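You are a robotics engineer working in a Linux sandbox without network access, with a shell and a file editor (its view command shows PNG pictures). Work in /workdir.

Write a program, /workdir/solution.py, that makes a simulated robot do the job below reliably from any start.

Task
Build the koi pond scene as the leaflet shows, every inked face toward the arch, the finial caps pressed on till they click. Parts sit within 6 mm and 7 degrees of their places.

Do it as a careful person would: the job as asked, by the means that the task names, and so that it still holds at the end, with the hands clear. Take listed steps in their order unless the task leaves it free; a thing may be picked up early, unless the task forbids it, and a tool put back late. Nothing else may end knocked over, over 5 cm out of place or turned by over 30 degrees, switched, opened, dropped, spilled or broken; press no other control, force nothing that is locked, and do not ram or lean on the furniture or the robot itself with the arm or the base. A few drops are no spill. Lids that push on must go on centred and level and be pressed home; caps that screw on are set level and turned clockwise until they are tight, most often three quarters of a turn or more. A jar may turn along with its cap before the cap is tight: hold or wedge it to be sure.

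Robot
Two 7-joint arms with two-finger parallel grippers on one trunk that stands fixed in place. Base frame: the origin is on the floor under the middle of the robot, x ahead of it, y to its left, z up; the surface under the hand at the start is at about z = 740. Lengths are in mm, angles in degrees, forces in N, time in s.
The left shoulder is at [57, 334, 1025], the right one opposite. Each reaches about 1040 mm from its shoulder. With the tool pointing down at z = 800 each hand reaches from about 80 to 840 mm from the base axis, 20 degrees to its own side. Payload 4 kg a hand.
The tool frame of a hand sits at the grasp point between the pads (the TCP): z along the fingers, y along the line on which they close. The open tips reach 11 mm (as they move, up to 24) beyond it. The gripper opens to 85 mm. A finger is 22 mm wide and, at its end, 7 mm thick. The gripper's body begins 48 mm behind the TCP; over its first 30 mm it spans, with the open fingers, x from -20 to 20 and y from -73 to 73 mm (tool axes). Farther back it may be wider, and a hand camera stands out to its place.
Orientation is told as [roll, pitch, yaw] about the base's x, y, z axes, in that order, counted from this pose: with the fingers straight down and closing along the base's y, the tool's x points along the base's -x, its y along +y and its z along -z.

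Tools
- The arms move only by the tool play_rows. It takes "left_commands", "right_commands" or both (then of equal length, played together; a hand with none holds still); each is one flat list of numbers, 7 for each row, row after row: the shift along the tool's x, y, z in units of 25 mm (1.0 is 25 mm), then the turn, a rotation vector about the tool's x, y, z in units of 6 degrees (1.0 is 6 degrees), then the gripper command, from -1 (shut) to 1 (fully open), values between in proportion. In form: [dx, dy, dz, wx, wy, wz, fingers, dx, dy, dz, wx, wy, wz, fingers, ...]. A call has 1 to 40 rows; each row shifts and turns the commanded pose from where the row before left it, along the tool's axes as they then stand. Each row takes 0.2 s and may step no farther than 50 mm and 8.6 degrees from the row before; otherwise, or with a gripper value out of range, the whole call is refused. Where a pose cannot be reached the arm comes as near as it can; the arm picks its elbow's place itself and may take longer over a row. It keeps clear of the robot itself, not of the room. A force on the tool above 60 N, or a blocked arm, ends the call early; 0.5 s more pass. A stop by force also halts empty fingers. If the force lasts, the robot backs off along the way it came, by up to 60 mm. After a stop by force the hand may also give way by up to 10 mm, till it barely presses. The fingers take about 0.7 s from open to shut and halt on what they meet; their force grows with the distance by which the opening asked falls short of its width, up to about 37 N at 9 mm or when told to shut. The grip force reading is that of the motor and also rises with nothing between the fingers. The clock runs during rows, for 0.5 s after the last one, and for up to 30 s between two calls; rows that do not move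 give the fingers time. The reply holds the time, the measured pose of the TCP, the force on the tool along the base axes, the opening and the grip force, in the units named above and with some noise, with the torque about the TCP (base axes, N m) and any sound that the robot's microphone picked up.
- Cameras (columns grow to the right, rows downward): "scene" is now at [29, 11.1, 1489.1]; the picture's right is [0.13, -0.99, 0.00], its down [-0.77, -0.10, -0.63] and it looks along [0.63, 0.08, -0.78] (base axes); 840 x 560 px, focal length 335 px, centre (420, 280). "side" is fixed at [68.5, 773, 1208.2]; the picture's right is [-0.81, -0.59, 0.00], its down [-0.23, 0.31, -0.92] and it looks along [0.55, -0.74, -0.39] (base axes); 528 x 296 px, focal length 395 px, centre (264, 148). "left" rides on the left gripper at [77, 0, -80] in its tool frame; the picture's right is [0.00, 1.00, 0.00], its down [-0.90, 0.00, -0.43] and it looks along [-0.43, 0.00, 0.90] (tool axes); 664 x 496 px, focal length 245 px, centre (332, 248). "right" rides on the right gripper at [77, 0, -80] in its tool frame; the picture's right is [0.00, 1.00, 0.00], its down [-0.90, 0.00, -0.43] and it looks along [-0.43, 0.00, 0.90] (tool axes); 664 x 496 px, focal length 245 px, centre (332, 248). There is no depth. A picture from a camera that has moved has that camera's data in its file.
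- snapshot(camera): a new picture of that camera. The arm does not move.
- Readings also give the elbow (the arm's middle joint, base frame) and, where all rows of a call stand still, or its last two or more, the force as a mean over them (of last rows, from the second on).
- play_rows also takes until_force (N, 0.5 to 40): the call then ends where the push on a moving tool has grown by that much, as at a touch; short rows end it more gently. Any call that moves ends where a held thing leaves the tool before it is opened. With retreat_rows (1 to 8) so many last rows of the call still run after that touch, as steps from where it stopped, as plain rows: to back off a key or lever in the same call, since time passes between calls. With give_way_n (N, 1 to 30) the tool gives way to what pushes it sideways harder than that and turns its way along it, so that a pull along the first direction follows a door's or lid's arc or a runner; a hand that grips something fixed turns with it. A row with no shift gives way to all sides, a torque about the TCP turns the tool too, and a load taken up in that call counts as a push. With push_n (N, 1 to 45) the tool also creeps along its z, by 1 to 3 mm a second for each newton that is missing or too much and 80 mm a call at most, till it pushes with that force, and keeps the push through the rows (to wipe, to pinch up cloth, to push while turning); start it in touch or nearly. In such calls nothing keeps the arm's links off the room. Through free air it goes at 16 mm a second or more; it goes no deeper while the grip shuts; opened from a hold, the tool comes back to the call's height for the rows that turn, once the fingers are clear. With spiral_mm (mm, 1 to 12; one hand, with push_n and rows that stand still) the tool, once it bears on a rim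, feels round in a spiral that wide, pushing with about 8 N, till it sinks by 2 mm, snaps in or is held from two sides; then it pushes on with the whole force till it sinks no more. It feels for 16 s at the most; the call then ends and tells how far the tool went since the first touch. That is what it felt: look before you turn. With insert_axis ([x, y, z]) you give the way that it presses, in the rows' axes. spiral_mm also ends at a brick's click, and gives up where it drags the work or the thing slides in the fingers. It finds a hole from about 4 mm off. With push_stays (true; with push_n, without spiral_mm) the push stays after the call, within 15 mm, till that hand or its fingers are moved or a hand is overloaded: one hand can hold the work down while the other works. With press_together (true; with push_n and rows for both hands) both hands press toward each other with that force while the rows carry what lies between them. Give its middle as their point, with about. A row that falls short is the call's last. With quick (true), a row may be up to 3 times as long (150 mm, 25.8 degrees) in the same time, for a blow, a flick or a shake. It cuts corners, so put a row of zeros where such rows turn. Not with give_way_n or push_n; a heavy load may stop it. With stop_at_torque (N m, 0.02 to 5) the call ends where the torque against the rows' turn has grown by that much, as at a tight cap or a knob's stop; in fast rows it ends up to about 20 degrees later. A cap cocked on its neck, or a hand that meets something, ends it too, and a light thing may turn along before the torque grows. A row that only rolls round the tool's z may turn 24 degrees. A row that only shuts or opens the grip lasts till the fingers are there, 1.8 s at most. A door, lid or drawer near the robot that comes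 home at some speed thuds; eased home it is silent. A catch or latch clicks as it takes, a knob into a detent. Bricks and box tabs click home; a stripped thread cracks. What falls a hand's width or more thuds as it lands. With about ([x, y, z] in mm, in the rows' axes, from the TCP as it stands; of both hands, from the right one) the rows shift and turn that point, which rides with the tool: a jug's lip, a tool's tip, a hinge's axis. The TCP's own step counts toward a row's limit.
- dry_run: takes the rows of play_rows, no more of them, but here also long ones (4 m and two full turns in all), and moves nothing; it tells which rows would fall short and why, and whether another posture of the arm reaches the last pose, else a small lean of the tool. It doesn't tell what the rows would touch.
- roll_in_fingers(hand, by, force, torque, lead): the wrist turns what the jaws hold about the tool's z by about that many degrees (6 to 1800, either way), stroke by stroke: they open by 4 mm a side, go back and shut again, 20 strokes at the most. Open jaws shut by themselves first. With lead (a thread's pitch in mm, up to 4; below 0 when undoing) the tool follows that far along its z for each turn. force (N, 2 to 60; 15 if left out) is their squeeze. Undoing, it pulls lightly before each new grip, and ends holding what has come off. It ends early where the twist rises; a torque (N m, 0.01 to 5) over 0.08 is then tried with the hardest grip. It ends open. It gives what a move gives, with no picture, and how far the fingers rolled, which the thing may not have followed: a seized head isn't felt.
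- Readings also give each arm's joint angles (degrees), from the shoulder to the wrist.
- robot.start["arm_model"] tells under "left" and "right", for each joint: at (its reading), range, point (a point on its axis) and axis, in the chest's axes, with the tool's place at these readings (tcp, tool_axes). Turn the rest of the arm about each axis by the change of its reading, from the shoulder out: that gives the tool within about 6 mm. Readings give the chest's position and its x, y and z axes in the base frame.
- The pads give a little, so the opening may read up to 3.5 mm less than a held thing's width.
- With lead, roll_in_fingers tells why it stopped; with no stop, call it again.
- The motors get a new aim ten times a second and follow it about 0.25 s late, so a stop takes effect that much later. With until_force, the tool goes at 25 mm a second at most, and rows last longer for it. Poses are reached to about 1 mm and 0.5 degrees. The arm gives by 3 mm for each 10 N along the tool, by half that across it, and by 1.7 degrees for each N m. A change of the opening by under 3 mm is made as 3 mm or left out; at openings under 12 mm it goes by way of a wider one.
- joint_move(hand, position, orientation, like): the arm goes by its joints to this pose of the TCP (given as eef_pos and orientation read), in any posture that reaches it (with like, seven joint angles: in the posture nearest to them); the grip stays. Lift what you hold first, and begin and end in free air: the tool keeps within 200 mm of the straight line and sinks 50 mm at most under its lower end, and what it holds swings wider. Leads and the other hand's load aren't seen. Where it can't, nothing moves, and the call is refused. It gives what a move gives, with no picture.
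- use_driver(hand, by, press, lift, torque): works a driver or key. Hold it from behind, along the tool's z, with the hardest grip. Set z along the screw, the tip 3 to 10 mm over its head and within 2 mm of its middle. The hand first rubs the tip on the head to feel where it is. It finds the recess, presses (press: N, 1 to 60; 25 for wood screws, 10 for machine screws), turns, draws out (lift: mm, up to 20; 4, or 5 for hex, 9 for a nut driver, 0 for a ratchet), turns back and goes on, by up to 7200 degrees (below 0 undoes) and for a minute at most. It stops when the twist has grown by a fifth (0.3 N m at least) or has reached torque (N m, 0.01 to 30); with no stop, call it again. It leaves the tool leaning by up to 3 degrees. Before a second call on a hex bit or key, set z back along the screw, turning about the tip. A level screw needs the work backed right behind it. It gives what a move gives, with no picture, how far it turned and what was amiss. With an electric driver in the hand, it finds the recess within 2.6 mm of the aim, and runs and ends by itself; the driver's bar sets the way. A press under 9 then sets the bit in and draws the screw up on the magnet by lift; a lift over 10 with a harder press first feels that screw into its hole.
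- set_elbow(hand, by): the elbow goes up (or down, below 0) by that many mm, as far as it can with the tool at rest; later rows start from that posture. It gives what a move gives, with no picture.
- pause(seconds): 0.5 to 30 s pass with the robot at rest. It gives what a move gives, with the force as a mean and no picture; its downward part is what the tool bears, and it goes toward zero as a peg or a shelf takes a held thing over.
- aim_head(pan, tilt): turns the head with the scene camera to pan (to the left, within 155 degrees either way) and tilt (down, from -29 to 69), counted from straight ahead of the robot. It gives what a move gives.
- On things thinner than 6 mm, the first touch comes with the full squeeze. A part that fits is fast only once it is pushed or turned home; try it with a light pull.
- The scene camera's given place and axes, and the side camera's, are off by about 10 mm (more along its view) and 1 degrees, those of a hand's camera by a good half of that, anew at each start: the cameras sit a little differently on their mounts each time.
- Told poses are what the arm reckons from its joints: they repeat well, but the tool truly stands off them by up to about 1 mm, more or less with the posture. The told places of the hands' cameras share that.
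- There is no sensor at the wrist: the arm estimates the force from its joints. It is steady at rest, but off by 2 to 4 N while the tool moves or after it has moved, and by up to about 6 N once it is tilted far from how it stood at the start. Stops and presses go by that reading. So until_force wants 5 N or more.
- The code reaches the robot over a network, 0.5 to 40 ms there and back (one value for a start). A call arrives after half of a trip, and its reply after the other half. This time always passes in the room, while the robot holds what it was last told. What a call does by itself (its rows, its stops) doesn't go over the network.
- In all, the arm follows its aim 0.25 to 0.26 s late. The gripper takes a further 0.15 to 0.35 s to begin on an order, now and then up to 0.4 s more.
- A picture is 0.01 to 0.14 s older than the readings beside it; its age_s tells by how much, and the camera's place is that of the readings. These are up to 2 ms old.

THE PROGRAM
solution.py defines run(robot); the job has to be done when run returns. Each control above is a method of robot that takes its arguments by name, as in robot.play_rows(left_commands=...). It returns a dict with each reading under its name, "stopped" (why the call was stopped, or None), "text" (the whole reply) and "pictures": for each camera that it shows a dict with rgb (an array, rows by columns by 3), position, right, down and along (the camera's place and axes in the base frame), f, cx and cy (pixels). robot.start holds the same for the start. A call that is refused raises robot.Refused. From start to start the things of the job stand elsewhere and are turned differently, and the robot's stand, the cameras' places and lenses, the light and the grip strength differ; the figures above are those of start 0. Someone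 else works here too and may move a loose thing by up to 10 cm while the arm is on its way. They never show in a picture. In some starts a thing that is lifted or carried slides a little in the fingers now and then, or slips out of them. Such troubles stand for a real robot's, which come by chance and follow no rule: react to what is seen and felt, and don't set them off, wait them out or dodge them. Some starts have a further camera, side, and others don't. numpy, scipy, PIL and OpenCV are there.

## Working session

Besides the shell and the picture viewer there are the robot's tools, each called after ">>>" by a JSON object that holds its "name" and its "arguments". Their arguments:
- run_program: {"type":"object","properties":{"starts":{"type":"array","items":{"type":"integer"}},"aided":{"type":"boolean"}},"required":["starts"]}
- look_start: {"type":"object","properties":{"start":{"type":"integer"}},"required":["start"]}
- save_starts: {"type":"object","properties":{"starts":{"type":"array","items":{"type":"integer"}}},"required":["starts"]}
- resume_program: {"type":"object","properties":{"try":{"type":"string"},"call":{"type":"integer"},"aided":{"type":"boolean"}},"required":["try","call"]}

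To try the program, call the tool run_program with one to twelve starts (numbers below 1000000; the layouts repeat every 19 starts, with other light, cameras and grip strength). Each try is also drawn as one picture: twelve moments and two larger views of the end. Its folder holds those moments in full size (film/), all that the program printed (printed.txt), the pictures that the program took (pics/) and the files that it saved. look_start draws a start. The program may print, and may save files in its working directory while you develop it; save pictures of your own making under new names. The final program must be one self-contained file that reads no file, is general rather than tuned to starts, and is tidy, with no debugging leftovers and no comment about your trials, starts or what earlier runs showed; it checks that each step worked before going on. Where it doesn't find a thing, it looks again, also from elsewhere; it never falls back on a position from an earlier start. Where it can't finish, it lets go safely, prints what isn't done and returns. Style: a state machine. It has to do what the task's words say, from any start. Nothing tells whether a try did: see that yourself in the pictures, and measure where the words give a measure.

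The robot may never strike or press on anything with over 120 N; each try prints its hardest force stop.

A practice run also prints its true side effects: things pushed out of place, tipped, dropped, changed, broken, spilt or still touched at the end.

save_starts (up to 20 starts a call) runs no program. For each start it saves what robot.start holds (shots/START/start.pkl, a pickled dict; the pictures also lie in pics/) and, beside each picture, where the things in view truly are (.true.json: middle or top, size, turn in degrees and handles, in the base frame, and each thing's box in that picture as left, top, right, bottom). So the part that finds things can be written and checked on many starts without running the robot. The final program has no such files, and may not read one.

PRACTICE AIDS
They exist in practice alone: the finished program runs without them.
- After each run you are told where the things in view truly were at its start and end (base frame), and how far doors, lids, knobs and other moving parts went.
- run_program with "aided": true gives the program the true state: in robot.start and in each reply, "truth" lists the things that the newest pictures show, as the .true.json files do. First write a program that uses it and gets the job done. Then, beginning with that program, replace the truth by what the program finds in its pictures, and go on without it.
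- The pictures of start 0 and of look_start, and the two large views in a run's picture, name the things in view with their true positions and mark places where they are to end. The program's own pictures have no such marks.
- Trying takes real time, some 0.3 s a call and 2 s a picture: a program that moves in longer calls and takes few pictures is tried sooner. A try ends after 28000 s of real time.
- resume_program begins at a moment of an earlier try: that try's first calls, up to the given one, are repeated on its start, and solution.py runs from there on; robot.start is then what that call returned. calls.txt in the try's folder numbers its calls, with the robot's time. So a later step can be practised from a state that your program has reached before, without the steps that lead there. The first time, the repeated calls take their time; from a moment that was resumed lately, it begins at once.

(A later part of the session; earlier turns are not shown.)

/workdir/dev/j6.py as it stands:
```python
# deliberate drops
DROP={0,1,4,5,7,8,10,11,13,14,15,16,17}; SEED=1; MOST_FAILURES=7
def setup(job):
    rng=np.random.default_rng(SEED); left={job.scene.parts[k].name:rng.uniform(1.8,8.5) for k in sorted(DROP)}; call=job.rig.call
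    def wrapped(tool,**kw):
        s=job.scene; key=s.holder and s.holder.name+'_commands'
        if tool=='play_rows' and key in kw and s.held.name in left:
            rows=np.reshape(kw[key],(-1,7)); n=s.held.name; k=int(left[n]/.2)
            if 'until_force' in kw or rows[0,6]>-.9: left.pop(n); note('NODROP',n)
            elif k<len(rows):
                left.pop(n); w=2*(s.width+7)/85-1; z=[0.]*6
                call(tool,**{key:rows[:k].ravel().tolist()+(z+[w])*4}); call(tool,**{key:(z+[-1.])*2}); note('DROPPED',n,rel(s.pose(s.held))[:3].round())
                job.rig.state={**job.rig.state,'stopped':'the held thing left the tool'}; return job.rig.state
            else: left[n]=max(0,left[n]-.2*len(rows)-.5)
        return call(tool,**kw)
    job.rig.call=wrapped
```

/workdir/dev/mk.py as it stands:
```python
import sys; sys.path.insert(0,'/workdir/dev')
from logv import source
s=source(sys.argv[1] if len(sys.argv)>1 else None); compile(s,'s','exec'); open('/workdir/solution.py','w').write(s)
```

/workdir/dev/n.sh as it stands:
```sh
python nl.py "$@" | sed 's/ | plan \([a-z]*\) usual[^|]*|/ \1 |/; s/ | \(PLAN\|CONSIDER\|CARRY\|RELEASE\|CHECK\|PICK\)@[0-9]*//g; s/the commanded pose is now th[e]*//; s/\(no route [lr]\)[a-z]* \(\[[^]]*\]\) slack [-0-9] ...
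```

```bash
cd /workdir; cat src/g_job.py
```

```text
# ---------------------------------------------------------------- the job

HOVER = 14.0                                  # how high a part waits over its hole
SLOT_TRIES = [(0, 0), (1.4, 0), (-1.4, 0), (0, 1.4), (0, -1.4), (2.8, 0), (-2.8, 0)]
PEG_TRIES = [(0, 0), (-3, 0), (3, 0), (0, 3), (0, -3), (-6, 0), (-3, 3), (-3, -3), (3, 3), (3, -3), (-9, 0), (6, 0)]
MOST_FAILURES = 14                            # with one part
MOST_STEPS = 50                               # at one go


class Job:
    """The state machine: each state is a method that returns the next state."""

    def __init__(self, robot):
        self.rig = Rig(robot)
        self.scene = Scene(self.rig)
        self.pilot = Pilot(self.scene)
        self.scout = Scout(self.scene, self.pilot)
        self.tracker = self.rig.tracker
        self.part = self.arm = self.hold = self.offset = self.about = None
        self.steps = self.misses = self.clicks = 0

    def run(self):
        state = self.find_base
        while state:
            try:
                self.steps += 1
                if self.steps > MOST_STEPS:
                    raise Trouble(f'the {self.part.name} takes too many steps')
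                state = state()
            except Exception as trouble:
                state = self.recover(trouble)

    @property
    def planner(self):
        return Planner(self.scene, self.part)

    @property
    def seat(self):
        return self.scene.base @ self.part.seat @ spin(z=self.about)

    @property
    def height(self):
        """How far the held part is above its seat."""
        return (inv(self.seat) @ self.scene.pose(self.part))[2, 3]

    def over_seat(self, height, offset=(0, 0)):
        """The tool's pose with the part's lower end that high over its hole."""
        return self.seat @ shift(*offset, self.part.depth + height) @ self.scene.grasp

    def shun(self, arm, T, text):
        """The trouble to raise when something goes wrong at a pose, which later plans then avoid."""
        self.part.shunned.append((arm, T))
        return Trouble(text)

    # ---- getting to know the table

    def find_base(self):
        for arm in self.rig.arms:
            arm.grip(OPEN)
            home = self.pilot.lay_by(arm)
            arm.swing(home, arm.posture(home, EASY)[0])
        for arm, x, y in [(self.rig.right, 560, 0), (self.rig.left, 520, 150), (self.rig.right, 450, -200), (self.rig.left, 650, 250)]:
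            view = self.pilot.watch(arm, (x, y, 760), (430, 65, 0))
            rough = view and find_base(view, 765)
            if rough is not None:
                self.tracker.place_base(rough)
                self.tracker.update(arm, view)
                if self.tracker.agrees:
                    return self.survey
            self.tracker.placed = False
            self.pilot.park(arm)
        raise Trouble('the base is not to be seen')

    def survey(self):
        """Each hand calibrates itself on the base and finds the parts on its side."""
        for arm in self.rig.right, self.rig.left:
            for spot in (280, 62, 0), (290, 45, -50 * arm.side), (250, 35, 20 * arm.side), (230, 30, -15 * arm.side):
                self.watch_base(arm, spot)
            self.scout.scan_rack(arm.side)
            if arm is self.rig.right:
                self.scout.scan_ground(Scout.GROUND_VIEWS[:2])
                self.scout.find_leaflet()
            for y, lean in (40, 50), (0, 15):
                if self.pilot.reach(arm, [self.scene.base @ pinch(y * arm.side, 110, lean, arm.side)], OPEN):
                    arm.look()
            self.pilot.park(arm)
        return self.choose

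    def watch_base(self, arm, spot):
        """Looks at the base, and finds it anew if it has been moved."""
        if self.pilot.watch(arm, self.scene.base[:3, 3], spot) and self.tracker.lost:
            self.tracker.loosen(50, 10)
            self.pilot.watch(arm, self.scene.base[:3, 3], (330, 70, 0))

    # ---- finding and taking a part

    def choose(self):
        """The next part of the leaflet; one that keeps failing waits for the others of its stage."""
        missing = [part for part in self.scene.parts if not part.seated]
        ready = [part for part in missing if part.failures < MOST_FAILURES and all(other.stage in (0, part.stage) for other in missing if other.stage < part.stage)]
        self.part, self.steps, self.misses = min(ready, key=lambda part: (part.stage, 2 * part.failures // MOST_FAILURES), default=None), 0, 0
        return self.locate if self.part else self.finish

    def locate(self):
        """Takes a close look at where the part should be."""
        part = self.part
        if part.seen is not None:
            part.near = put(part.seen, part.model.middle)
            if not part.strayed and not len(part.rests):
                if self.scout.find_in_rack(part):
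                    return self.plan
                part.lose(part.near)
        part.seen = None if part.near is None else self.scout.find_loose(part, part.near)
        return self.search if part.seen is None else self.plan

    def search(self):
        """Looks for the part from more and more places."""
        part = self.part
        if len(part.rests):
            self.scout.scan_ground(Scout.GROUND_VIEWS)
        elif not part.strayed:
            self.scout.scan_rack(part.side)
        if part.seen is not None and self.steps < 10:
            return self.locate
        part.lose(put(self.scene.base, (0, 250 * (part.side or -1), 0)) if part.near is None else part.near)
        part.haunts = part.haunts or self.scout.haunts(part.near)
        for point in part.haunts[:4]:
            part.seen = self.scout.find_loose(part, point)
            if part.seen is not None:
                part.haunts = []
                return self.plan
        part.haunts, part.failures = part.haunts[4:], part.failures + 2
        raise Trouble(f'the {part.name} is not to be seen')

    def plan(self):
        """Chooses the hand and the hold that leave the most room."""
        part = self.part
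        if not isinstance(part, Cap) and any(max(apart(twin, self.scene.base @ part.seat)) < 3 for twin in part.twins(part.seen)):
            return self.tick_off
        choice = self.planner.taking(part.seen)
        if choice is None:
            part.failures += 1
            raise Trouble(f'there is no way to hold the {part.name}')
        self.arm, self.hold, part.seen, self.offset = choice
        return self.pick

    def pick(self):
        part, arm, hold = self.part, self.arm, self.hold
        opening = min(hold.width + part.spare, OPEN)
        in_view = hold.width > Cutout.width + 1 and (part.strayed or len(part.rests))

        def before(distance):
            return backed(part.seen @ hold.pose @ shift(y=self.offset), hold, distance)
        if arm.wound:
            self.pilot.unwind(arm, before(0))
        self.pilot.make_room(arm, before(0), before(60))
        if not self.pilot.travel(arm, [before(60 if in_view else 22 if hold.kind == 'usual' else 40)], opening, then=[before(0)]):
            raise self.shun(arm, before(0), f'the {part.name} is out of reach')
        if abs(arm.opening - opening) > 2:
            arm.grip(opening)
        if in_view:
            if not self.scout.find_again(arm.look(), part, 6) and self.misses < 2:
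                self.misses += 1
                return self.locate
            arm.go(before(22), step=12)
        if hold.kind == 'edges':              # down to what it lies on, then up by as much as the tips sink in closing
            sink = tip_at(hold.width) - tip_at(opening)
            arm.steer(before(-6 - sink), step=3, until_force=6)
            arm.steer(arm.pose @ shift(z=-sink))
        else:
            arm.steer(before(0), step=5, until_force=12)
        depth = (inv(before(0)) @ arm.pose)[2, 3]
        if apart(before(0), arm.pose)[0] > 4 and depth < 0:
            trouble = self.shun(arm, before(0), f'the fingers met something at the {part.name}')
            arm.steer(before(30), step=8)
            part.lose(part.near)
            raise trouble
        arm.grip(0)
        leeway = 5 if hold.kind in ('edges', 'aside') else 0
        if not max(hold.width - 4 - leeway, 1) < arm.opening < hold.width + 2.5 + leeway:
            arm.grip(opening)
            arm.steer(before(30), step=8)
            raise Trouble(f'the fingers missed the {part.name}')
        self.scene.take(part, arm, hold.pose @ shift(z=depth * (hold.kind == 'edges')))
        part.shown, self.misses = part.model, 0
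        came = arm.go(shift(z=TAB + 8) @ arm.pose, step=4 if part.strayed else 6)
        self.scene.check_hold()
        if not came:
            raise Trouble(f'the {part.name} did not come up')
        return self.consider

    # ---- taking it in another way

    def consider(self):
        """Goes on to the seat if the part can be set in as it is held."""
        planner = self.planner
        self.about = planner.best(planner.seatings(self.arm, self.hold._replace(pose=self.scene.grasp)))
        return self.regrip if self.about is None else self.carry

    def regrip(self):
        return self.set_down if isinstance(self.part, Cap) else self.present

    def present(self):
        """Holds the part out to the other hand, which measures how it sits."""
        part, taker = self.part, self.rig.other(self.arm)
        self.pilot.park(taker)
        choice = self.planner.meeting()
        if choice is None:
            raise Trouble(f'the hands cannot meet at the {part.name}')
        if not self.pilot.travel(self.arm, [choice[2] @ self.scene.grasp]):
            raise self.shun(self.arm, choice[2] @ self.scene.grasp, f'the {part.name} cannot be held out')
        pose, grasp = self.scene.pose(part), self.scene.grasp
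        x, y, _ = (pose @ choice[1])[:3, 1]
        azimuth = np.degrees(np.arctan2(y, x) if x + y * self.arm.side > 0 else np.arctan2(-y, -x))
        spots = (230, 20, azimuth + 25 * self.arm.side), (230, 40, azimuth - 25 * self.arm.side)
        views = [view for view in (self.pilot.watch(taker, put(pose, part.model.middle), spot, part) for spot in spots) if view]
        if len(views) < 2:
            raise Trouble(f'the free hand cannot see the {part.name}')
        self.scout.gauge_afresh(views)
        return self.present if apart(grasp, self.scene.grasp)[1] > 25 else self.hand_over

    def hand_over(self):
        part, giver, taker, planner = self.part, self.arm, self.rig.other(self.arm), self.planner
        choice = planner.best(planner.meetings(lambda T: [(0, self.scene.pose(part))]))
        if choice is None:
            raise Trouble(f'the free hand cannot take the {part.name}')
        hold, T, pose = choice
        opening = hold.width + 20
        if not self.pilot.travel(taker, [pose @ T @ shift(z=-60)], opening, then=[pose @ T]):
            raise self.shun(taker, pose @ T, f'the free hand cannot get to the {part.name}')
        taker.grip(opening)
        self.scene.check_hold()
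        if taker.go(pose @ T, step=5, until_force=8):
            taker.grip(0)
        if not max(hold.width - 4, 1) < taker.opening < hold.width + 2.5:
            taker.grip(opening)
            taker.steer(pose @ T @ shift(z=-60), step=10)
            raise self.shun(taker, pose @ T, f'the free hand missed the {part.name}')
        giver.grip(min(self.scene.width + 12, OPEN))
        self.scene.take(part, taker, hold.pose)
        self.arm, self.hold = taker, hold
        giver.go(giver.pose @ shift(z=-70), step=10)
        self.pilot.park(giver)
        return self.consider

    def set_down(self):
        """Lays the part on the mat."""
        part, arm, pose = self.part, self.arm, self.planner.resting()
        self.pilot.park(self.rig.other(arm))
        if pose is None or not self.pilot.travel(arm, [shift(z=25) @ pose @ self.scene.grasp], then=[pose @ self.scene.grasp]):
            raise Trouble(f'there is no place for the {part.name}')
        arm.steer(shift(z=-6) @ pose @ self.scene.grasp, step=3, until_force=6)
        self.scene.check_hold()
        self.let_go()
        part.seen, part.strayed = pose, not len(part.rests)
        return self.locate if part.failures < MOST_FAILURES else self.choose

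    def let_go(self):
        self.arm.grip(min(self.scene.width + 9.5, OPEN))
        self.scene.held = self.scene.holder = None
        self.arm.go(shift(z=25) @ self.arm.pose, step=8)

    # ---- setting it in

    def carry(self):
        if not self.part.spots:
            self.pilot.park(self.rig.other(self.arm))
        self.pilot.make_room(self.arm, self.over_seat(12), self.over_seat(80), between(self.arm.pose, self.over_seat(80), 0.7))
        if not self.pilot.travel(self.arm, [self.over_seat(HOVER)], then=[self.over_seat(-self.part.depth)]):
            raise self.shun(self.arm, self.over_seat(0), f'there is no way to the seat of the {self.part.name}')
        return self.feel if isinstance(self.part, Cap) else self.align

    def align(self):
        """The free hand measures how the part hangs over its seat."""
        part, observer, grasp = self.part, self.rig.other(self.arm), self.scene.grasp
        self.tracker.loosen(0.4, 0.15)
        own = self.arm.look()
        point = put(self.seat, (0, 0, np.clip(part.model.high[2] / 3, 10, 25)))
        for spots in part.spots, np.add(part.spots, (15, 5, -30 * observer.side)):
            views = [view for view in (self.pilot.watch(observer, point, spot, part) for spot in spots) if view]
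            self.scene.check_hold()
            if views and self.tracker.lost:
                self.pilot.travel(self.arm, [self.pilot.lay_by(self.arm, self.arm.pose)])
                self.watch_base(observer, (280, 62, 0))
                self.pilot.park(observer)
                return self.consider
            if views and self.scout.gauge(views + [own] * isinstance(part, Beam), 0.35):
                return self.consider if max(apart(grasp, self.scene.grasp)) > 7 else self.insert
        if not views:
            self.pilot.unwind(self.arm, self.over_seat(0))
        raise Trouble(f'the free hand does not see the {part.name} over its seat')

    def lower(self, offset, start, end):
        """Comes down over the seat till the part touches something or is at the end height; gives its height."""
        arm, depth = self.arm, self.part.depth
        arm.steer(self.over_seat(start + 2, offset), step=4, angle=2)
        for _ in range(4):
            miss = put(self.seat, (*offset, 0)) - put(self.scene.pose(self.part), (0, 0, min(self.part.model.low[2], 0)))
            if norm(miss[:2]) < 0.55:
                break
            arm.steer(shift(*0.75 * miss[:2], (depth + start - self.height) / 2) @ arm.pose)
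        arm.steer(shift(z=end - self.height) @ arm.pose, step=2, until_force=6)
        self.scene.check_hold()
        return self.height

    def lift(self):
        self.arm.steer(shift(z=self.part.depth + HOVER - self.height) @ self.arm.pose, step=4)
        self.scene.check_hold()

    def insert(self):
        part = self.part
        if self.lower(SLOT_TRIES[self.misses % len(SLOT_TRIES)], 3, 0.8) < part.depth - 5:
            if not isinstance(part, Post):
                self.scout.gauge([self.rig.other(self.arm).look()], 0.25)
            ends = put(inv(self.seat) @ self.scene.pose(part), mesh(0, (part.model.low[1], part.model.high[1]), 0))
            if ends[:, 2].max() < part.depth - 5:
                return self.release
        self.misses += 1
        self.lift()
        if self.misses % 9 == 0:
            raise Trouble(f'the {part.name} does not go in')
        return self.align

    def feel(self):
        """Finds the peg by touch: a cap sinks much deeper where it slips over it."""
        self.arm.look()
        self.clicks, heights = self.rig.clicks, []
        for offset in PEG_TRIES:
            heights.append(self.lower(offset, 10, -1))
            best = int(np.argmin(heights))
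            if heights[best] < max(*heights, self.part.depth + 1.5) - 3.5:
                if best < len(heights) - 1:
                    self.lift()
                    self.lower(PEG_TRIES[best], 10, -1)
                return self.press
            self.lift()
        raise Trouble(f'the {self.part.name} does not find its peg')

    def press(self):
        """Presses a cap on till it clicks."""
        if self.rig.clicks == self.clicks:
            self.arm.steer(shift(z=-25) @ self.arm.pose, step=1.5, until_force=25)
            self.arm.steer(self.arm.pose)
        self.scene.check_hold()
        return self.release

    def release(self):
        self.let_go()
        self.part.seated = True
        return self.press_home if isinstance(self.part, Cap) and self.rig.clicks == self.clicks else self.check

    def press_home(self):
        """Presses from above, with the fingertips on the shoulder of a cap that has not clicked."""
        part, arm = self.part, self.arm
        poses = [self.scene.base @ part.seat @ shift(z=40) @ spin(z=yaw) @ DOWN @ shift(z=-TIP) for yaw in (0, 90 * arm.side)]
        if self.pilot.travel(arm, poses, 10):
            arm.grip(10)
            for force in 25, 38:
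                if self.rig.clicks == self.clicks:
                    arm.steer(self.scene.base @ part.seat @ shift(z=5) @ frame(R=arm.pose[:3, :3]) @ shift(z=-TIP), step=1.5, until_force=force)
                    arm.steer(shift(z=15) @ arm.pose, step=5)
        if self.rig.clicks == self.clicks:
            part.lose(put(self.seat, part.model.middle))
            raise Trouble(f'the {part.name} does not click')
        return self.check

    def check(self):
        """Makes sure that the part stands in its seat."""
        part, observer = self.part, self.rig.other(self.arm) if self.part.spots else self.arm
        self.tracker.filled.add(part.hole)
        point = put(self.seat, part.model.middle)
        pose = self.scout.find_seated(observer.look(), part)
        for spot in (240, 40, 25 * observer.side), (240, 25, -20 * observer.side):
            if pose is None:
                view = self.pilot.watch(observer, point, spot, part)
                pose = view and self.scout.find_seated(view, part)
        if pose is None:
            part.strayed = True
            pose = self.scout.find_loose(part, point)
        if pose is None:
            print(f'The {part.name} went in by the feel of it, but is not to be seen.')
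        elif not isinstance(part, Cap) and apart(pose, self.seat)[0] > 4.5 or apart(pose, self.seat)[0] > 15:
            self.tracker.filled.discard(part.hole)
            part.lose(put(pose, part.model.middle))
            raise Trouble(f'the {part.name} is not in its seat')
        return self.tick_off

    def tick_off(self):
        self.part.seated = True
        self.tracker.filled.add(self.part.hole)
        return self.choose

    # ---- trouble and the end

    def recover(self, trouble):
        """Tries again, with another grip if need be; in the end the part is laid aside."""
        print(f'Trouble: {trouble}.')
        part, self.steps = self.part, 0
        if part is None:
            print('The scene is not built.')
            return None
        part.failures += 1
        if self.scene.held is None:
            return self.choose
        if part.failures > MOST_FAILURES + 2:
            return self.give_up
        if part.failures >= MOST_FAILURES:
            return self.set_down
        self.scene.setbacks += 1
        return self.consider if self.scene.setbacks < 2 and not isinstance(part, Cap) else self.regrip

    def give_up(self):
        """Lowers the part onto whatever lies below it."""
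        self.arm.steer(shift(z=-300) @ self.arm.pose, step=5, until_force=6)
        self.part.seen = self.scene.pose(self.part)
        self.let_go()
        return self.choose

    def finish(self):
        self.part = None
        for arm in self.rig.arms:
            self.pilot.park(arm)
        missing = [part.name for part in self.scene.parts if not part.seated]
        print('Not done: ' + ', '.join(missing) if missing else 'The scene is built.')


def run(robot):
    Job(robot).run()
```

```bash
cd /workdir; python dev/mk.py j6.py && wc -l solution.py
```

```text
2344 solution.py
```

>>> {"name": "run_program", "arguments": {"starts": [1]}}

```text
start 1: the program ran to its end; ended at 2242 s after 1641 calls; force stops 1, the hardest at 70 N; side effects: none; picture: runs/024_start1/film.png
truly, at the start (base frame, mm): sky panel middle [650.0, 305.0, 822.0], turned -90.0 degrees; reed cutout middle [650.0, -124.0, 813.0], turned -90.0 degrees; reed cutout middle [650.0, -284.0, 813.0], turned -90.0 degrees; wave panel middle [590.0, 305.0, 794.0], turned -90.0 degrees; koi cutout middle [575.0, -285.0, 801.0], turned -90.0 degrees; koi cutout middle [575.0, -115.0, 801.0], turned -90.0 degrees; wave panel middle [530.0, 305.0, 786.0], turned -90.0 degrees; koi cutout middle [575.0, -199.0, 792.0], turned -90.0 degrees; koi cutout middle [500.0, -285.0, 792.0], turned -90.0 degrees; wave panel middle [470.0, 305.0, 778.0], turned -90.0 degrees; lily cutout middle [500.0, -120.0, 782.0], turned -90.0 degrees; lily cutout middle [500.0, -200.0, 782.0], turned -90.0 degrees; pebble panel middle [410.0, 305.0, 771.0], turned -90.0 degrees; arch post middle [650.0, -178.0, 829.0], turned -90.0 degrees; arch post middle [650.0, -232.0, 829.0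], turned -90.0 degrees; arch beam middle [395.0, 5.0, 757.0], turned 74.0 degrees
truly, at the end (base frame, mm): sky panel middle [536.0, 136.0, 825.0], turned -99.0 degrees; reed cutout middle [507.0, 81.0, 816.0], turned -99.0 degrees; reed cutout middle [527.0, 199.0, 816.0], turned -99.0 degrees; wave panel middle [498.0, 143.0, 797.0], turned -99.0 degrees; koi cutout middle [484.0, 178.0, 804.0], turned -99.0 degrees; koi cutout middle [473.0, 114.0, 804.0], turned -99.0 degrees; wave panel middle [461.0, 148.0, 789.0], turned -99.0 degrees; koi cutout middle [450.0, 201.0, 795.0], turned -99.0 degrees; koi cutout middle [434.0, 102.0, 795.0], turned -99.0 degrees; wave panel middle [423.0, 155.0, 781.0], turned -99.0 degrees; lily cutout middle [400.0, 132.0, 785.0], turned -99.0 degrees; lily cutout middle [409.0, 183.0, 785.0], turned -99.0 degrees; pebble panel middle [386.0, 161.0, 774.0], turned -99.0 degrees; arch post middle [423.0, -150.0, 843.0], turned 31.0 degrees; arch post middle [401.0, 258.0, 832.0], turned 171.0 degrees; arch beam middle [289.0, 130.0, 757.0], turned 64.0 degrees
Trouble: the left reed slipped out.
Trouble: the fingers missed the left reed.
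Trouble: the left reed is out of reach.
Trouble: the orange koi slipped out.
Trouble: the yellow koi slipped out.
Trouble: the red koi slipped out.
Trouble: the right lily slipped out.
Trouble: the left post slipped out.
Trouble: there is no way to the seat of the right post.
Trouble: there is no way to the seat of the right post.
Trouble: the right post does not go in.
Trouble: the right post does not go in.
Trouble: the right post does not go in.
Trouble: the right post does not go in.
Trouble: the right post does not go in.
Not done: right post, beam, left cap, right cap
```

```bash
cd /workdir/dev; sh n.sh 024_start1 | cut -c1-400 | tail -n 150
```

```text
 | FIND_BASE@0 | SWING left | SWING right | SURVEY@8 0.86 0.77 0.73 0.67 0.67 0.61 0.65 0.71 0.62 0.46 | seek beam 1 0.69 [-170 -45 -21 0 0 -16] low -0.6 | seek cap 1 0.87 [-147 -251 -20 0 0 -1.1] low -0.4 | seek cap 1 0.80 [-121 -329 -12 105 37 -105] low -1.7 0.93 0.89 0.72 0.91 0.92 0.70
76 LOCATE left reed 0.60 right | DROPPED left reed [57 -194 95]
91 RECOVER left reed the left reed slipped out
91 LOCATE left reed | seek reed 4 0.73 [63 -193 9.5 0.2 16 5.2] low 16.0 | plan left faces w 3.0 off 0 tips [0 -5.6 65] z [-0.1 -0.7 -0.7] part [63 -193 9.5 0.2 16 5.2]
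117 RECOVER left reed the fingers missed the left reed
117 LOCATE left reed | seek reed 4 0.62 [65 -205 6.7 84 -42 -73] low 15.9 | plan left faces w 3.0 off 6.5 tips [0 -5.6 65] z [0.6 0.4 -0.7] part [65 -205 6.7 84 -42 -73] | no route l [-35 -243 55] | SWING left | no route l [-35 -243 55]
141 RECOVER left reed the left reed is out of reach
141 LOCATE left reed | seek reed 4 0.59 [64 -204 8 85 -42 -73] low 16.4 | plan right faces w 3.0 off 6.5 tips [0 -7.7 91] z [0.1 0.4 -0.9] part [64 -204 8 85 -42 -73]
163 PRESENT left reed | no route r [-60 -75 134] | unrolled right | seek reed 2 0.74 [-59 13 176 126 0.5 0.5] low 126.4 | HAND_OVER@183 | no route l [-60 22 236] | unrolled left
196 PRESENT left reed | no route l [-60 15 158] | unrolled left | ELBOW right | no route r [-147 17 276] | SWING right | seek reed 2 0.74 [-61 19 169 3.7 -155 90] low 131.1 | HAND_OVER@227 A 0.71 I 0.76 0.86 0.86
254 LOCATE right reed 0.65 right | ELBOW right | SWING right A 0.73 I | NODROP@285 0.74 0.80 0.79
292 LOCATE sky 0.65 left A 0.81 I 0.73 0.75 0.36
326 LOCATE blue wave 0.96 left A 0.90 I 0.91 0.93 0.48
362 LOCATE orange koi 0.79 right | DROPPED orange koi [9 -335 124]
379 RECOVER orange koi the orange koi slipped out
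379 LOCATE orange koi | ELBOW right | seek orange koi 4 0.65 [10 -335 -3 0.2 0 0.1] low 3.4 right A | ELBOW left 0.88 I 0.87 0.86 0.86
424 LOCATE white koi 0.84 right A 0.89 I | NODROP@449 0.89 0.90 0.91
456 LOCATE teal wave | no route l [-90 254 123] | SWING left 0.95 left A 0.89 I 0.93 0.92 0.39
516 LOCATE yellow koi 0.70 right | DROPPED yellow koi [-19 -222 34]
534 RECOVER yellow koi the yellow koi slipped out
534 LOCATE yellow koi | seek yellow koi 4 0.68 [-18 -224 11 0.1 -0.5 -0.3] low 17.0 right A 0.88 I 0.87 0.88 0.83
576 LOCATE red koi 0.77 right | DROPPED red koi [-20 -191 34]
594 RECOVER red koi the red koi slipped out
594 LOCATE red koi | seek red koi 4 0.82 [-30 -212 -2.1 116 19 -119] low 16.1 | plan left edges w 77.2 off 0 tips [8.7 13 25] z [0 0 -1] part [-30 -212 -2.1 116 19 -119] 0.76
622 PRESENT red koi | no route r [-16 -120 225] | unrolled right | ELBOW right | ELBOW right | seek red koi 2 0.94 [-74 -19 127 -15 31 -85] low 132.3 | HAND_OVER@648 | ELBOW right A | no route l [-131 -50 127] | SWING left 0.86 I 0.85 0.86 0.37
686 LOCATE green wave 0.88 left | no route r [-183 -431 320] | SWING right A 0.79 I 0.71 0.71 0.45
722 LOCATE left lily 0.78 right A 0.80 I | NODROP@747 0.71 0.81 0.80
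754 LOCATE right lily 0.75 right A 0.84 I | DROPPED right lily [-57 -26 29]
783 RECOVER right lily the right lily slipped out
783 LOCATE right lily | seek lily 4 0.60 [-54 -26 -0.9 0.1 -2.3 3.4] low 5.5 | plan right faces w 3.0 off 6.5 tips [0 12 37] z [0 0.3 -1] part [-54 -26 -0.9 0.1 -2.3 3.4] | no route r [-65 -31 97] | unrolled right A 0.84 I A 0.83 I A 0.83 I 0.77 0.83 0.81
847 LOCATE pebbles 0.96 left A | ELBOW right 0.63 I 0.71 0.76 0.52
880 LOCATE left post | ELBOW right 0.87 right | SWING right | DROPPED left post [-79 -134 68]
904 RECOVER left post the left post slipped out
904 LOCATE left post | seek post 4 0.74 [-78 -134 -5.6 -0.3 0.1 -180] low 0.9 right 0.23
927 LOCATE left post | seek post 4 0.73 [-78 -135 -5.8 -0.3 -0.1 -102] low 0.6 right 0.24
951 LOCATE left post | seek post 4 0.75 [-79 -134 -5.4 0.1 0.2 -1.5] low 1.1 right 0.22 A | ELBOW left 0.87 I 0.97 0.98
998 LOCATE right post 0.86 right | DROPPED right post [87 -232 36] | right {} None ['heard: thud'] F [1.4, -1.3, 10.5] op 9.6 z 911.3 | SWING right
1043 RECOVER right post there is no way to the seat of the right post | SWING right | right {} row 2: the force on the tool passed its limit at 70 N (the reading [] F [-0.6, -2.1, 3.3] op 8.1 z 919.9
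1067 RECOVER right post there is no way to the seat of the right post
1067 PRESENT right post | seek post 2 0.93 [-56 73 139 18 -110 122] low 149.1 | HAND_OVER@1079 | no route l [-37 28 201] | SWING left | ELBOW right
1092 PRESENT right post | ELBOW right | no route r [-168 -5.5 322] | ELBOW right | seek post 2 0.91 [-57 14 161 2.7 60 -167] low 166.3 | HAND_OVER@1109 | ELBOW right | ELBOW left | ELBOW right A | no route l [-166 -99 118] | ELBOW left 0.85 I A | ELBOW left 0.91 I A 0.91 I A 0.91 I A 0.91 I A 0.90 I A 0.90 I A 0.91 I A 0.90 I
1209 RECOVER right post the right post does not go in | ELBOW left | ELBOW right A | ELBOW left 0.90 I A 0.89 I A 0.91 I A 0.91 I A 0.88 I A 0.91 I A 0.88 I A 0.89 I A 0.91 I
1296 RECOVER right post the right post does not go in
1296 PRESENT right post | ELBOW left | ELBOW right | ELBOW left | no route l [-127 -57 257] | SWING left | seek post 2 0.95 [-60 35 131 76 1.6 -0.3] low 141.0 | HAND_OVER@1326 | ELBOW right
1337 PRESENT right post | ELBOW right | no route r [-147 15 335] | ELBOW right | seek post 2 0.94 [-60 -28 145 -5.9 -0.2 2.4] low 150.6 | HAND_OVER@1354 | ELBOW right | ELBOW right A 0.83 I A 0.85 I A 0.82 I A 0.84 I A 0.83 I A 0.84 I A 0.80 I A 0.83 I A 0.83 I
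1446 RECOVER right post the right post does not go in | ELBOW right A 0.84 I A 0.82 I A 0.85 I A 0.83 I A 0.83 I A 0.83 I A 0.84 I A 0.83 I A 0.83 I
1522 RECOVER right post the right post does not go in
1522 PRESENT right post | ELBOW right | seek post 2 0.90 [-61 11 99 36 1.4 -5.2] low 103.5 | HAND_OVER@1537 | ELBOW right A | ELBOW right 0.80 I A 0.80 I A 0.81 I A 0.82 I A 0.81 I A 0.81 I A 0.80 I A 0.81 I A 0.81 I
1628 RECOVER right post the right post does not go in | SET_DOWN@1628 | ELBOW right | FINISH@1638
```

View /workdir/runs/024_start1/film.png

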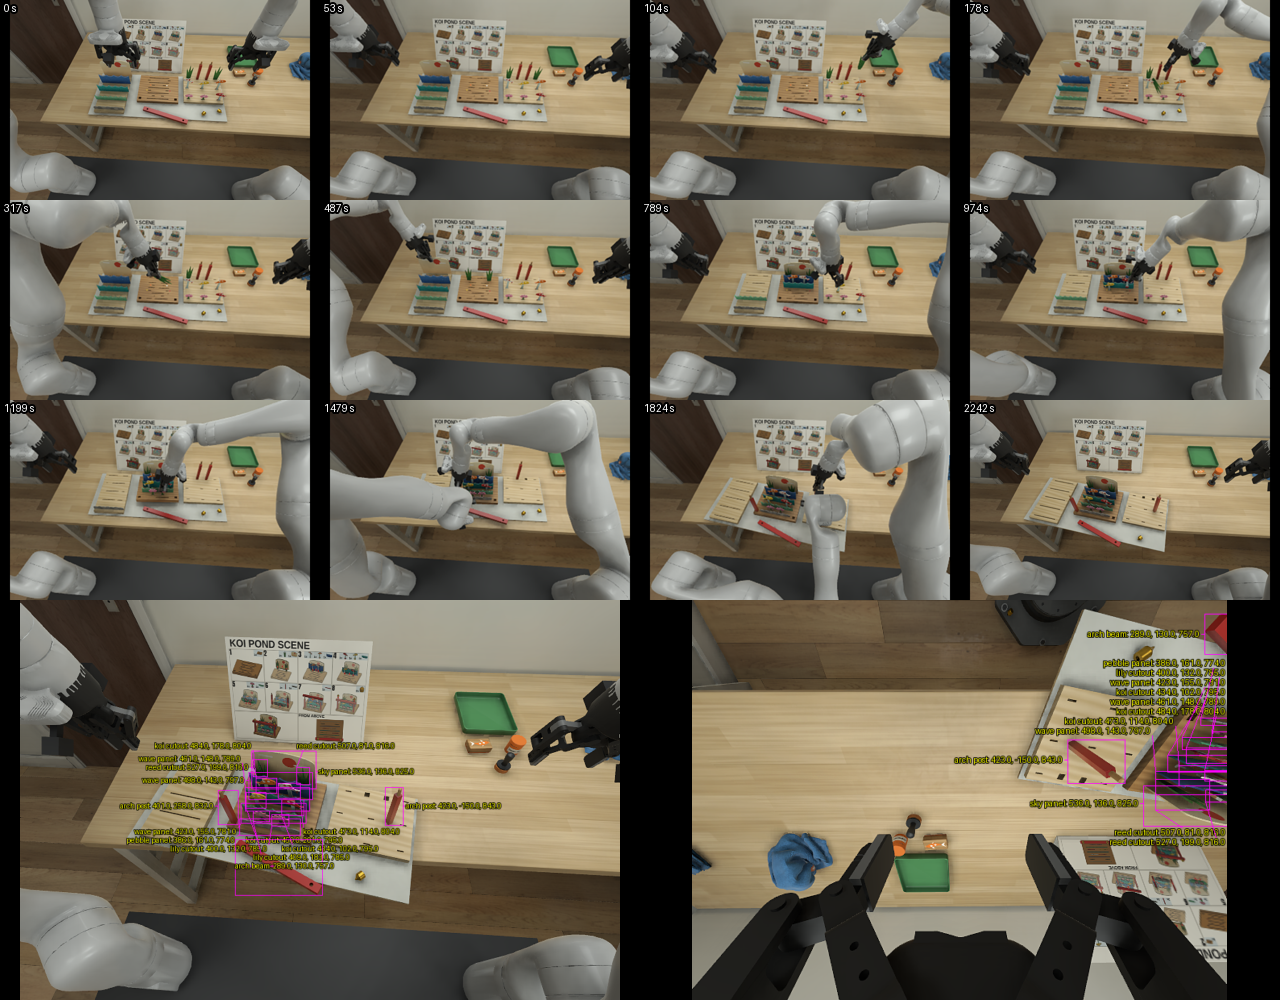

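```bash
cd /workdir; cat src/c_arm.py; sed -n 1015,1070p runs/024_start1/calls.txt | cut -c1-200
```

```text
# ---------------------------------------------------------------- arms

TIP = 24.0                                    # from the grasp point to the shut fingertips
OPEN = 85.0
WRIST = 309.0                                 # from the grasp point back to the wrist's centre
REACH = (270.0, 734.0)                        # usable distances from the shoulder to the wrist's centre
CAMERA = frame((77, 0, -80), turn((0, -25.3, 0)) @ turn((0, 0, 90)))   # a hand camera in the tool frame
EASY = np.array([-5.0, 35, -40, 80, 25, 70, 120])                      # joint angles with the elbow up and out


def tip_at(opening):
    """How far the fingertips reach beyond the grasp point; they swing on links of 57 mm."""
    return TIP - 57 + np.sqrt(57 ** 2 - (opening / 2 - 6) ** 2)


def hand_boxes(opening):
    """Boxes that hold the hand, as their low and high corners in the tool frame."""
    h, tip = opening / 2, tip_at(opening)
    boxes = [((-20, -40, -80), (20, 40, -48)), ((-38, -45, -120), (38, 45, -80)), ((38, -47, -122), (100, 47, -78)),
             ((-47, -47, -165), (80, 47, -120)), ((-50, -50, -360), (50, 50, -165))]
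    for x, inner, outer, back, front in ((11, h, h + 7.5, tip - 38, tip), (7.5, h, h + 13, tip - 38, tip - 4),
                                         (15, h, h + 28, tip - 44, tip - 38), (20, 0.7 * h, h + 36, tip - 54, tip - 44),
                                         (20, 0.5 * h, h + 41, tip - 65, tip - 54), (20, 0.3 * h, h + 48, tip - 77, tip - 65),
                                         (20, 0, 62 + 0.26 * h, -80, tip - 77)):
        outer = min(outer, 73)
        boxes += [((-x, inner, back), (x, outer, front)), ((-x, -outer, back), (x, -inner, front))]
    return np.array(boxes, float)


def hand_cloud(opening, step, margin=0):
    return np.vstack([box_cloud(box + [[-margin], [margin]], step) for box in hand_boxes(opening)])


def looking(point, distance, elevation, azimuth):
    """The tool pose at which the hand camera faces a point; at azimuth 0 it looks along x."""
    level = frame(R=np.array([[0, 0, 1], [1, 0, 0], [0, 1, 0]], float))
    return frame(point) @ spin(z=azimuth) @ spin(y=elevation) @ shift(-distance) @ level @ inv(CAMERA)


class Arm:
    """One arm: its readings, its calibrated pose and its moves."""

    def __init__(self, rig, name):
        self.rig, self.name = rig, name
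        self.side = 1 if name == 'left' else -1
        self.model = {key: np.array(rig.robot.start['arm_model'][name][key], float)
                      for key in ('at', 'range', 'point', 'axis', 'tcp', 'tool_axes')}
        self.chest = frame(rig.state['chest position'], np.array(rig.state['chest axes'], float).T)
        self.shoulder = put(self.chest, (57, 334 * self.side, 0))
        self.aim = self.told
        self.width = self.opening             # the opening that is asked for

    def read(self, key):
        return np.array(self.rig.state[f'{self.name}_{key}'], float)

    @property
    def opening(self):
        return float(self.read('opening'))

    @property
    def told(self):
        R = Rotation.from_euler('xyz', self.read('orientation'), degrees=True).as_matrix()
        return frame(self.read('eef_pos'), R) @ DOWN

    @property
    def error(self):
        """What turns a told pose into the true one, in the present posture."""
        return self.rig.tracker.arm_error(self)

    @property
    def pose(self):
        return self.error @ self.told

    def chain(self, q):
        """The tool's pose at these joint angles, a point on each joint's axis, and the axes."""
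        T, points, axes = self.chest, [], []
        turns = turn(unit(self.model['axis']) * (q - self.model['at'])[:, None])
        for point, axis, R in zip(self.model['point'], unit(self.model['axis']), turns):
            points.append(put(T, point))
            axes.append(T[:3, :3] @ axis)
            T = T @ frame(point - R @ point, R)
        return T @ frame(self.model['tcp'], self.model['tool_axes'].T), np.array(points), np.array(axes)

    def joints(self):
        return self.chain(self.read('joint angles'))[1:]

    def posture(self, T, q):
        """Joint angles near q that reach a pose, and how many degrees they keep from their limits; -1 if there are none."""
        low, high = self.model['range'].T
        for k in range(40):
            tool, points, axes = self.chain(q)
            miss = np.r_[T[:3, 3] - tool[:3, 3], 5 * turn_of(T @ inv(tool))]
            if k > 8 and norm(miss) < 1:
                return q, np.minimum(q - low, high - q).min()
            J = np.vstack([np.radians(np.cross(axes, tool[:3, 3] - points)).T, 5 * axes.T])
            undo = J.T @ inv(J @ J.T + 0.02 * np.eye(6))
            ease = np.clip(low + 30 - q, 0, None) - np.clip(q - high + 30, 0, None) + (EASY - q) * np.eye(7)[2] * 0.3
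            step = undo @ miss + (ease - undo @ J @ ease) * (k < 20)
            q = np.clip(q + step / max(1, np.abs(step).max() / 25), low, high)
        return q, -1.0

    def best_posture(self, T):
        """The posture with the elbow up that reaches a pose most easily."""
        seeds = [np.r_[EASY[:4], wrist] for wrist in ((25, 70, 120), (25, 70, 0), (25, 70, -120), (-60, -50, 120), (-60, -50, -60))]
        return max((self.posture(T, q) for q in seeds), key=lambda found: min(found[1], 25) - 0.03 * norm((found[0] - EASY)[:6]))

    def slack(self, T):
        """How far the wrist stays inside its reach at this tool pose."""
        distance = norm(put(T, (0, 0, -WRIST)) - self.shoulder)
        return min(distance - REACH[0], REACH[1] - distance)

    @property
    def wound(self):
        """Whether the shoulder or the wrist has wound itself up toward a limit."""
        q = self.read('joint angles')
        return q[1] < 0 or not -140 < q[2] < 60 or abs(q[4]) > 130

    def raise_elbow(self):
        """Brings the elbow up again if it has sunk inward, where it is in the other arm's way, or far outward."""
        line, elbow = unit(put(self.told, (0, 0, -WRIST)) - self.shoulder), self.read('elbow') - self.shoulder
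        left = np.cross((0, 0, 1), line)
        if not -20 < np.degrees(np.arctan2(self.side * elbow @ left, elbow @ np.cross(line, left))) < 100:
            self.rig.call('set_elbow', hand=self.name, by=400)

    def rows(self, start, targets, step, angle):
        """Rows that lead the tool along straight lines through told poses."""
        rows = []
        for target in targets:
            d, w = target[:3, 3] - start[:3, 3], turn_of(inv(start) @ target)
            n = int(max(1, np.ceil(norm(d) / step), np.ceil(norm(w) / angle)))
            for i in range(n):
                R = start[:3, :3] @ turn(w * i / n)
                rows.append([*(R.T @ d / n / 25), *(w / n / 6), np.clip(2 * self.width / OPEN - 1, -1, 1)])
            start = target
        return rows

    def commands(self, rows):
        return {f'{self.name}_commands': [float(v) for row in rows for v in row]}

    def play(self, rows, **options):
        """Plays rows; False if the robot stopped them."""
        for i in range(0, len(rows), 40):
            if self.rig.call('play_rows', **self.commands(rows[i:i + 40]), **options)['stopped']:
                self.aim = self.told
                return False
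        return True

    def go(self, target, step=40.0, angle=8.0, **options):
        """Moves straight to a true pose; False if the robot stopped on the way or fell short."""
        target = inv(self.error) @ target
        rows, self.aim = self.rows(self.aim, [target], step, angle), target
        done = self.play(rows, **options)
        distance, angle = apart(self.aim, self.told)
        if distance > 5 or angle > 2.5:
            self.aim = self.told
            return False
        return done

    def steer(self, target, **options):
        """Like go, but makes up for how far the arm now stands off its aim."""
        self.aim = self.told
        return self.go(target, **options)

    def swing(self, target, like):
        """Goes to a pose by the joints, into a posture like the given one."""
        angles = Rotation.from_matrix((target @ DOWN)[:3, :3]).as_euler('xyz', degrees=True)
        try:
            stopped = self.rig.call('joint_move', hand=self.name, position=target[:3, 3].tolist(),
                                    orientation=angles.tolist(), like=[float(v) for v in like])['stopped']
        except self.rig.robot.Refused:
            return False
        self.aim = self.told
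        return not stopped

    def can_go(self, targets):
        if min(self.slack(T) for T in targets) < -2:
            return False
        try:
            return 'fall short' not in self.rig.robot.dry_run(**self.commands(self.rows(self.aim, targets, 1000, 45)))['text']
        except self.rig.robot.Refused:
            return False

    def grip(self, width):
        self.width = width
        self.play(self.rows(self.aim, [self.aim] * 2, 1, 1))

    def look(self):
        """A picture from this hand, which also refines the calibration and the base's place."""
        self.rig.call('pause', seconds=0.5)
        view = View(self.rig.robot.snapshot(camera=self.name)['pictures'][self.name])
        view.hands = [(inv(arm.pose), hand_boxes(arm.opening)) for arm in self.rig.arms]
        self.rig.tracker.update(self, view)
        return view


class Rig:
    """The robot with its latest readings."""

    def __init__(self, robot):
        self.robot, self.state = robot, robot.start
        self.left, self.right = self.arms = Arm(self, 'left'), Arm(self, 'right')
        self.tracker = Tracker()
        self.clicks = 0

    def call(self, tool, **arguments):
        self.state = getattr(self.robot, tool)(**arguments)
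        self.clicks += any(sound in self.state['text'] for sound in ('click', 'snap'))
        return self.state

    def other(self, arm):
        return self.right if arm is self.left else self.left


1015 1506.1 s play_rows
1016 1506.6 s dry_run
1017 1507.3 s play_rows
1018 1509.2 s play_rows
1019 1509.3 s dry_run
1020 1510.0 s play_rows
1021 1510.8 s play_rows
1022 1511.7 s play_rows
1023 1512.0 s dry_run
1024 1515.1 s play_rows
1025 1515.2 s dry_run
1026 1517.1 s play_rows
1027 1517.2 s dry_run
1028 1518.1 s play_rows
1029 1518.2 s dry_run
1030 1518.9 s play_rows
1031 1519.2 s dry_run
1032 1522.1 s play_rows
1033 1522.2 s dry_run
1034 1523.3 s play_rows
1035 1525.7 s joint_move
1036 1526.3 s dry_run
1037 1528.6 s play_rows
1038 1528.7 s dry_run
1039 1529.4 s play_rows
1040 1529.5 s dry_run
1041 1530.2 s play_rows
1042 1531.2 s play_rows
1043 1531.3 s dry_run
1044 1532.4 s play_rows
1045 1532.5 s dry_run
1046 1533.2 s play_rows
1047 1534.1 s play_rows
1048 1534.2 s dry_run
1049 1534.9 s play_rows
1050 1535.7 s play_rows
1051 1536.6 s play_rows
1052 1537.1 s dry_run
1053 1538.0 s play_rows
1054 1538.5 s dry_run
1055 1540.6 s play_rows
1056 1540.7 s dry_run
1057 1542.0 s play_rows
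1058 1543.8 s joint_move
1059 1544.4 s dry_run
1060 1546.6 s play_rows
1061 1547.5 s play_rows
1062 1547.6 s dry_run
1063 1548.4 s play_rows
1064 1548.4 s dry_run
1065 1549.2 s play_rows
1066 1550.2 s play_rows
1067 1553.3 s dry_run
1068 1554.6 s play_rows
1069 1561.0 s play_rows
1070 1562.3 s play_rows
```

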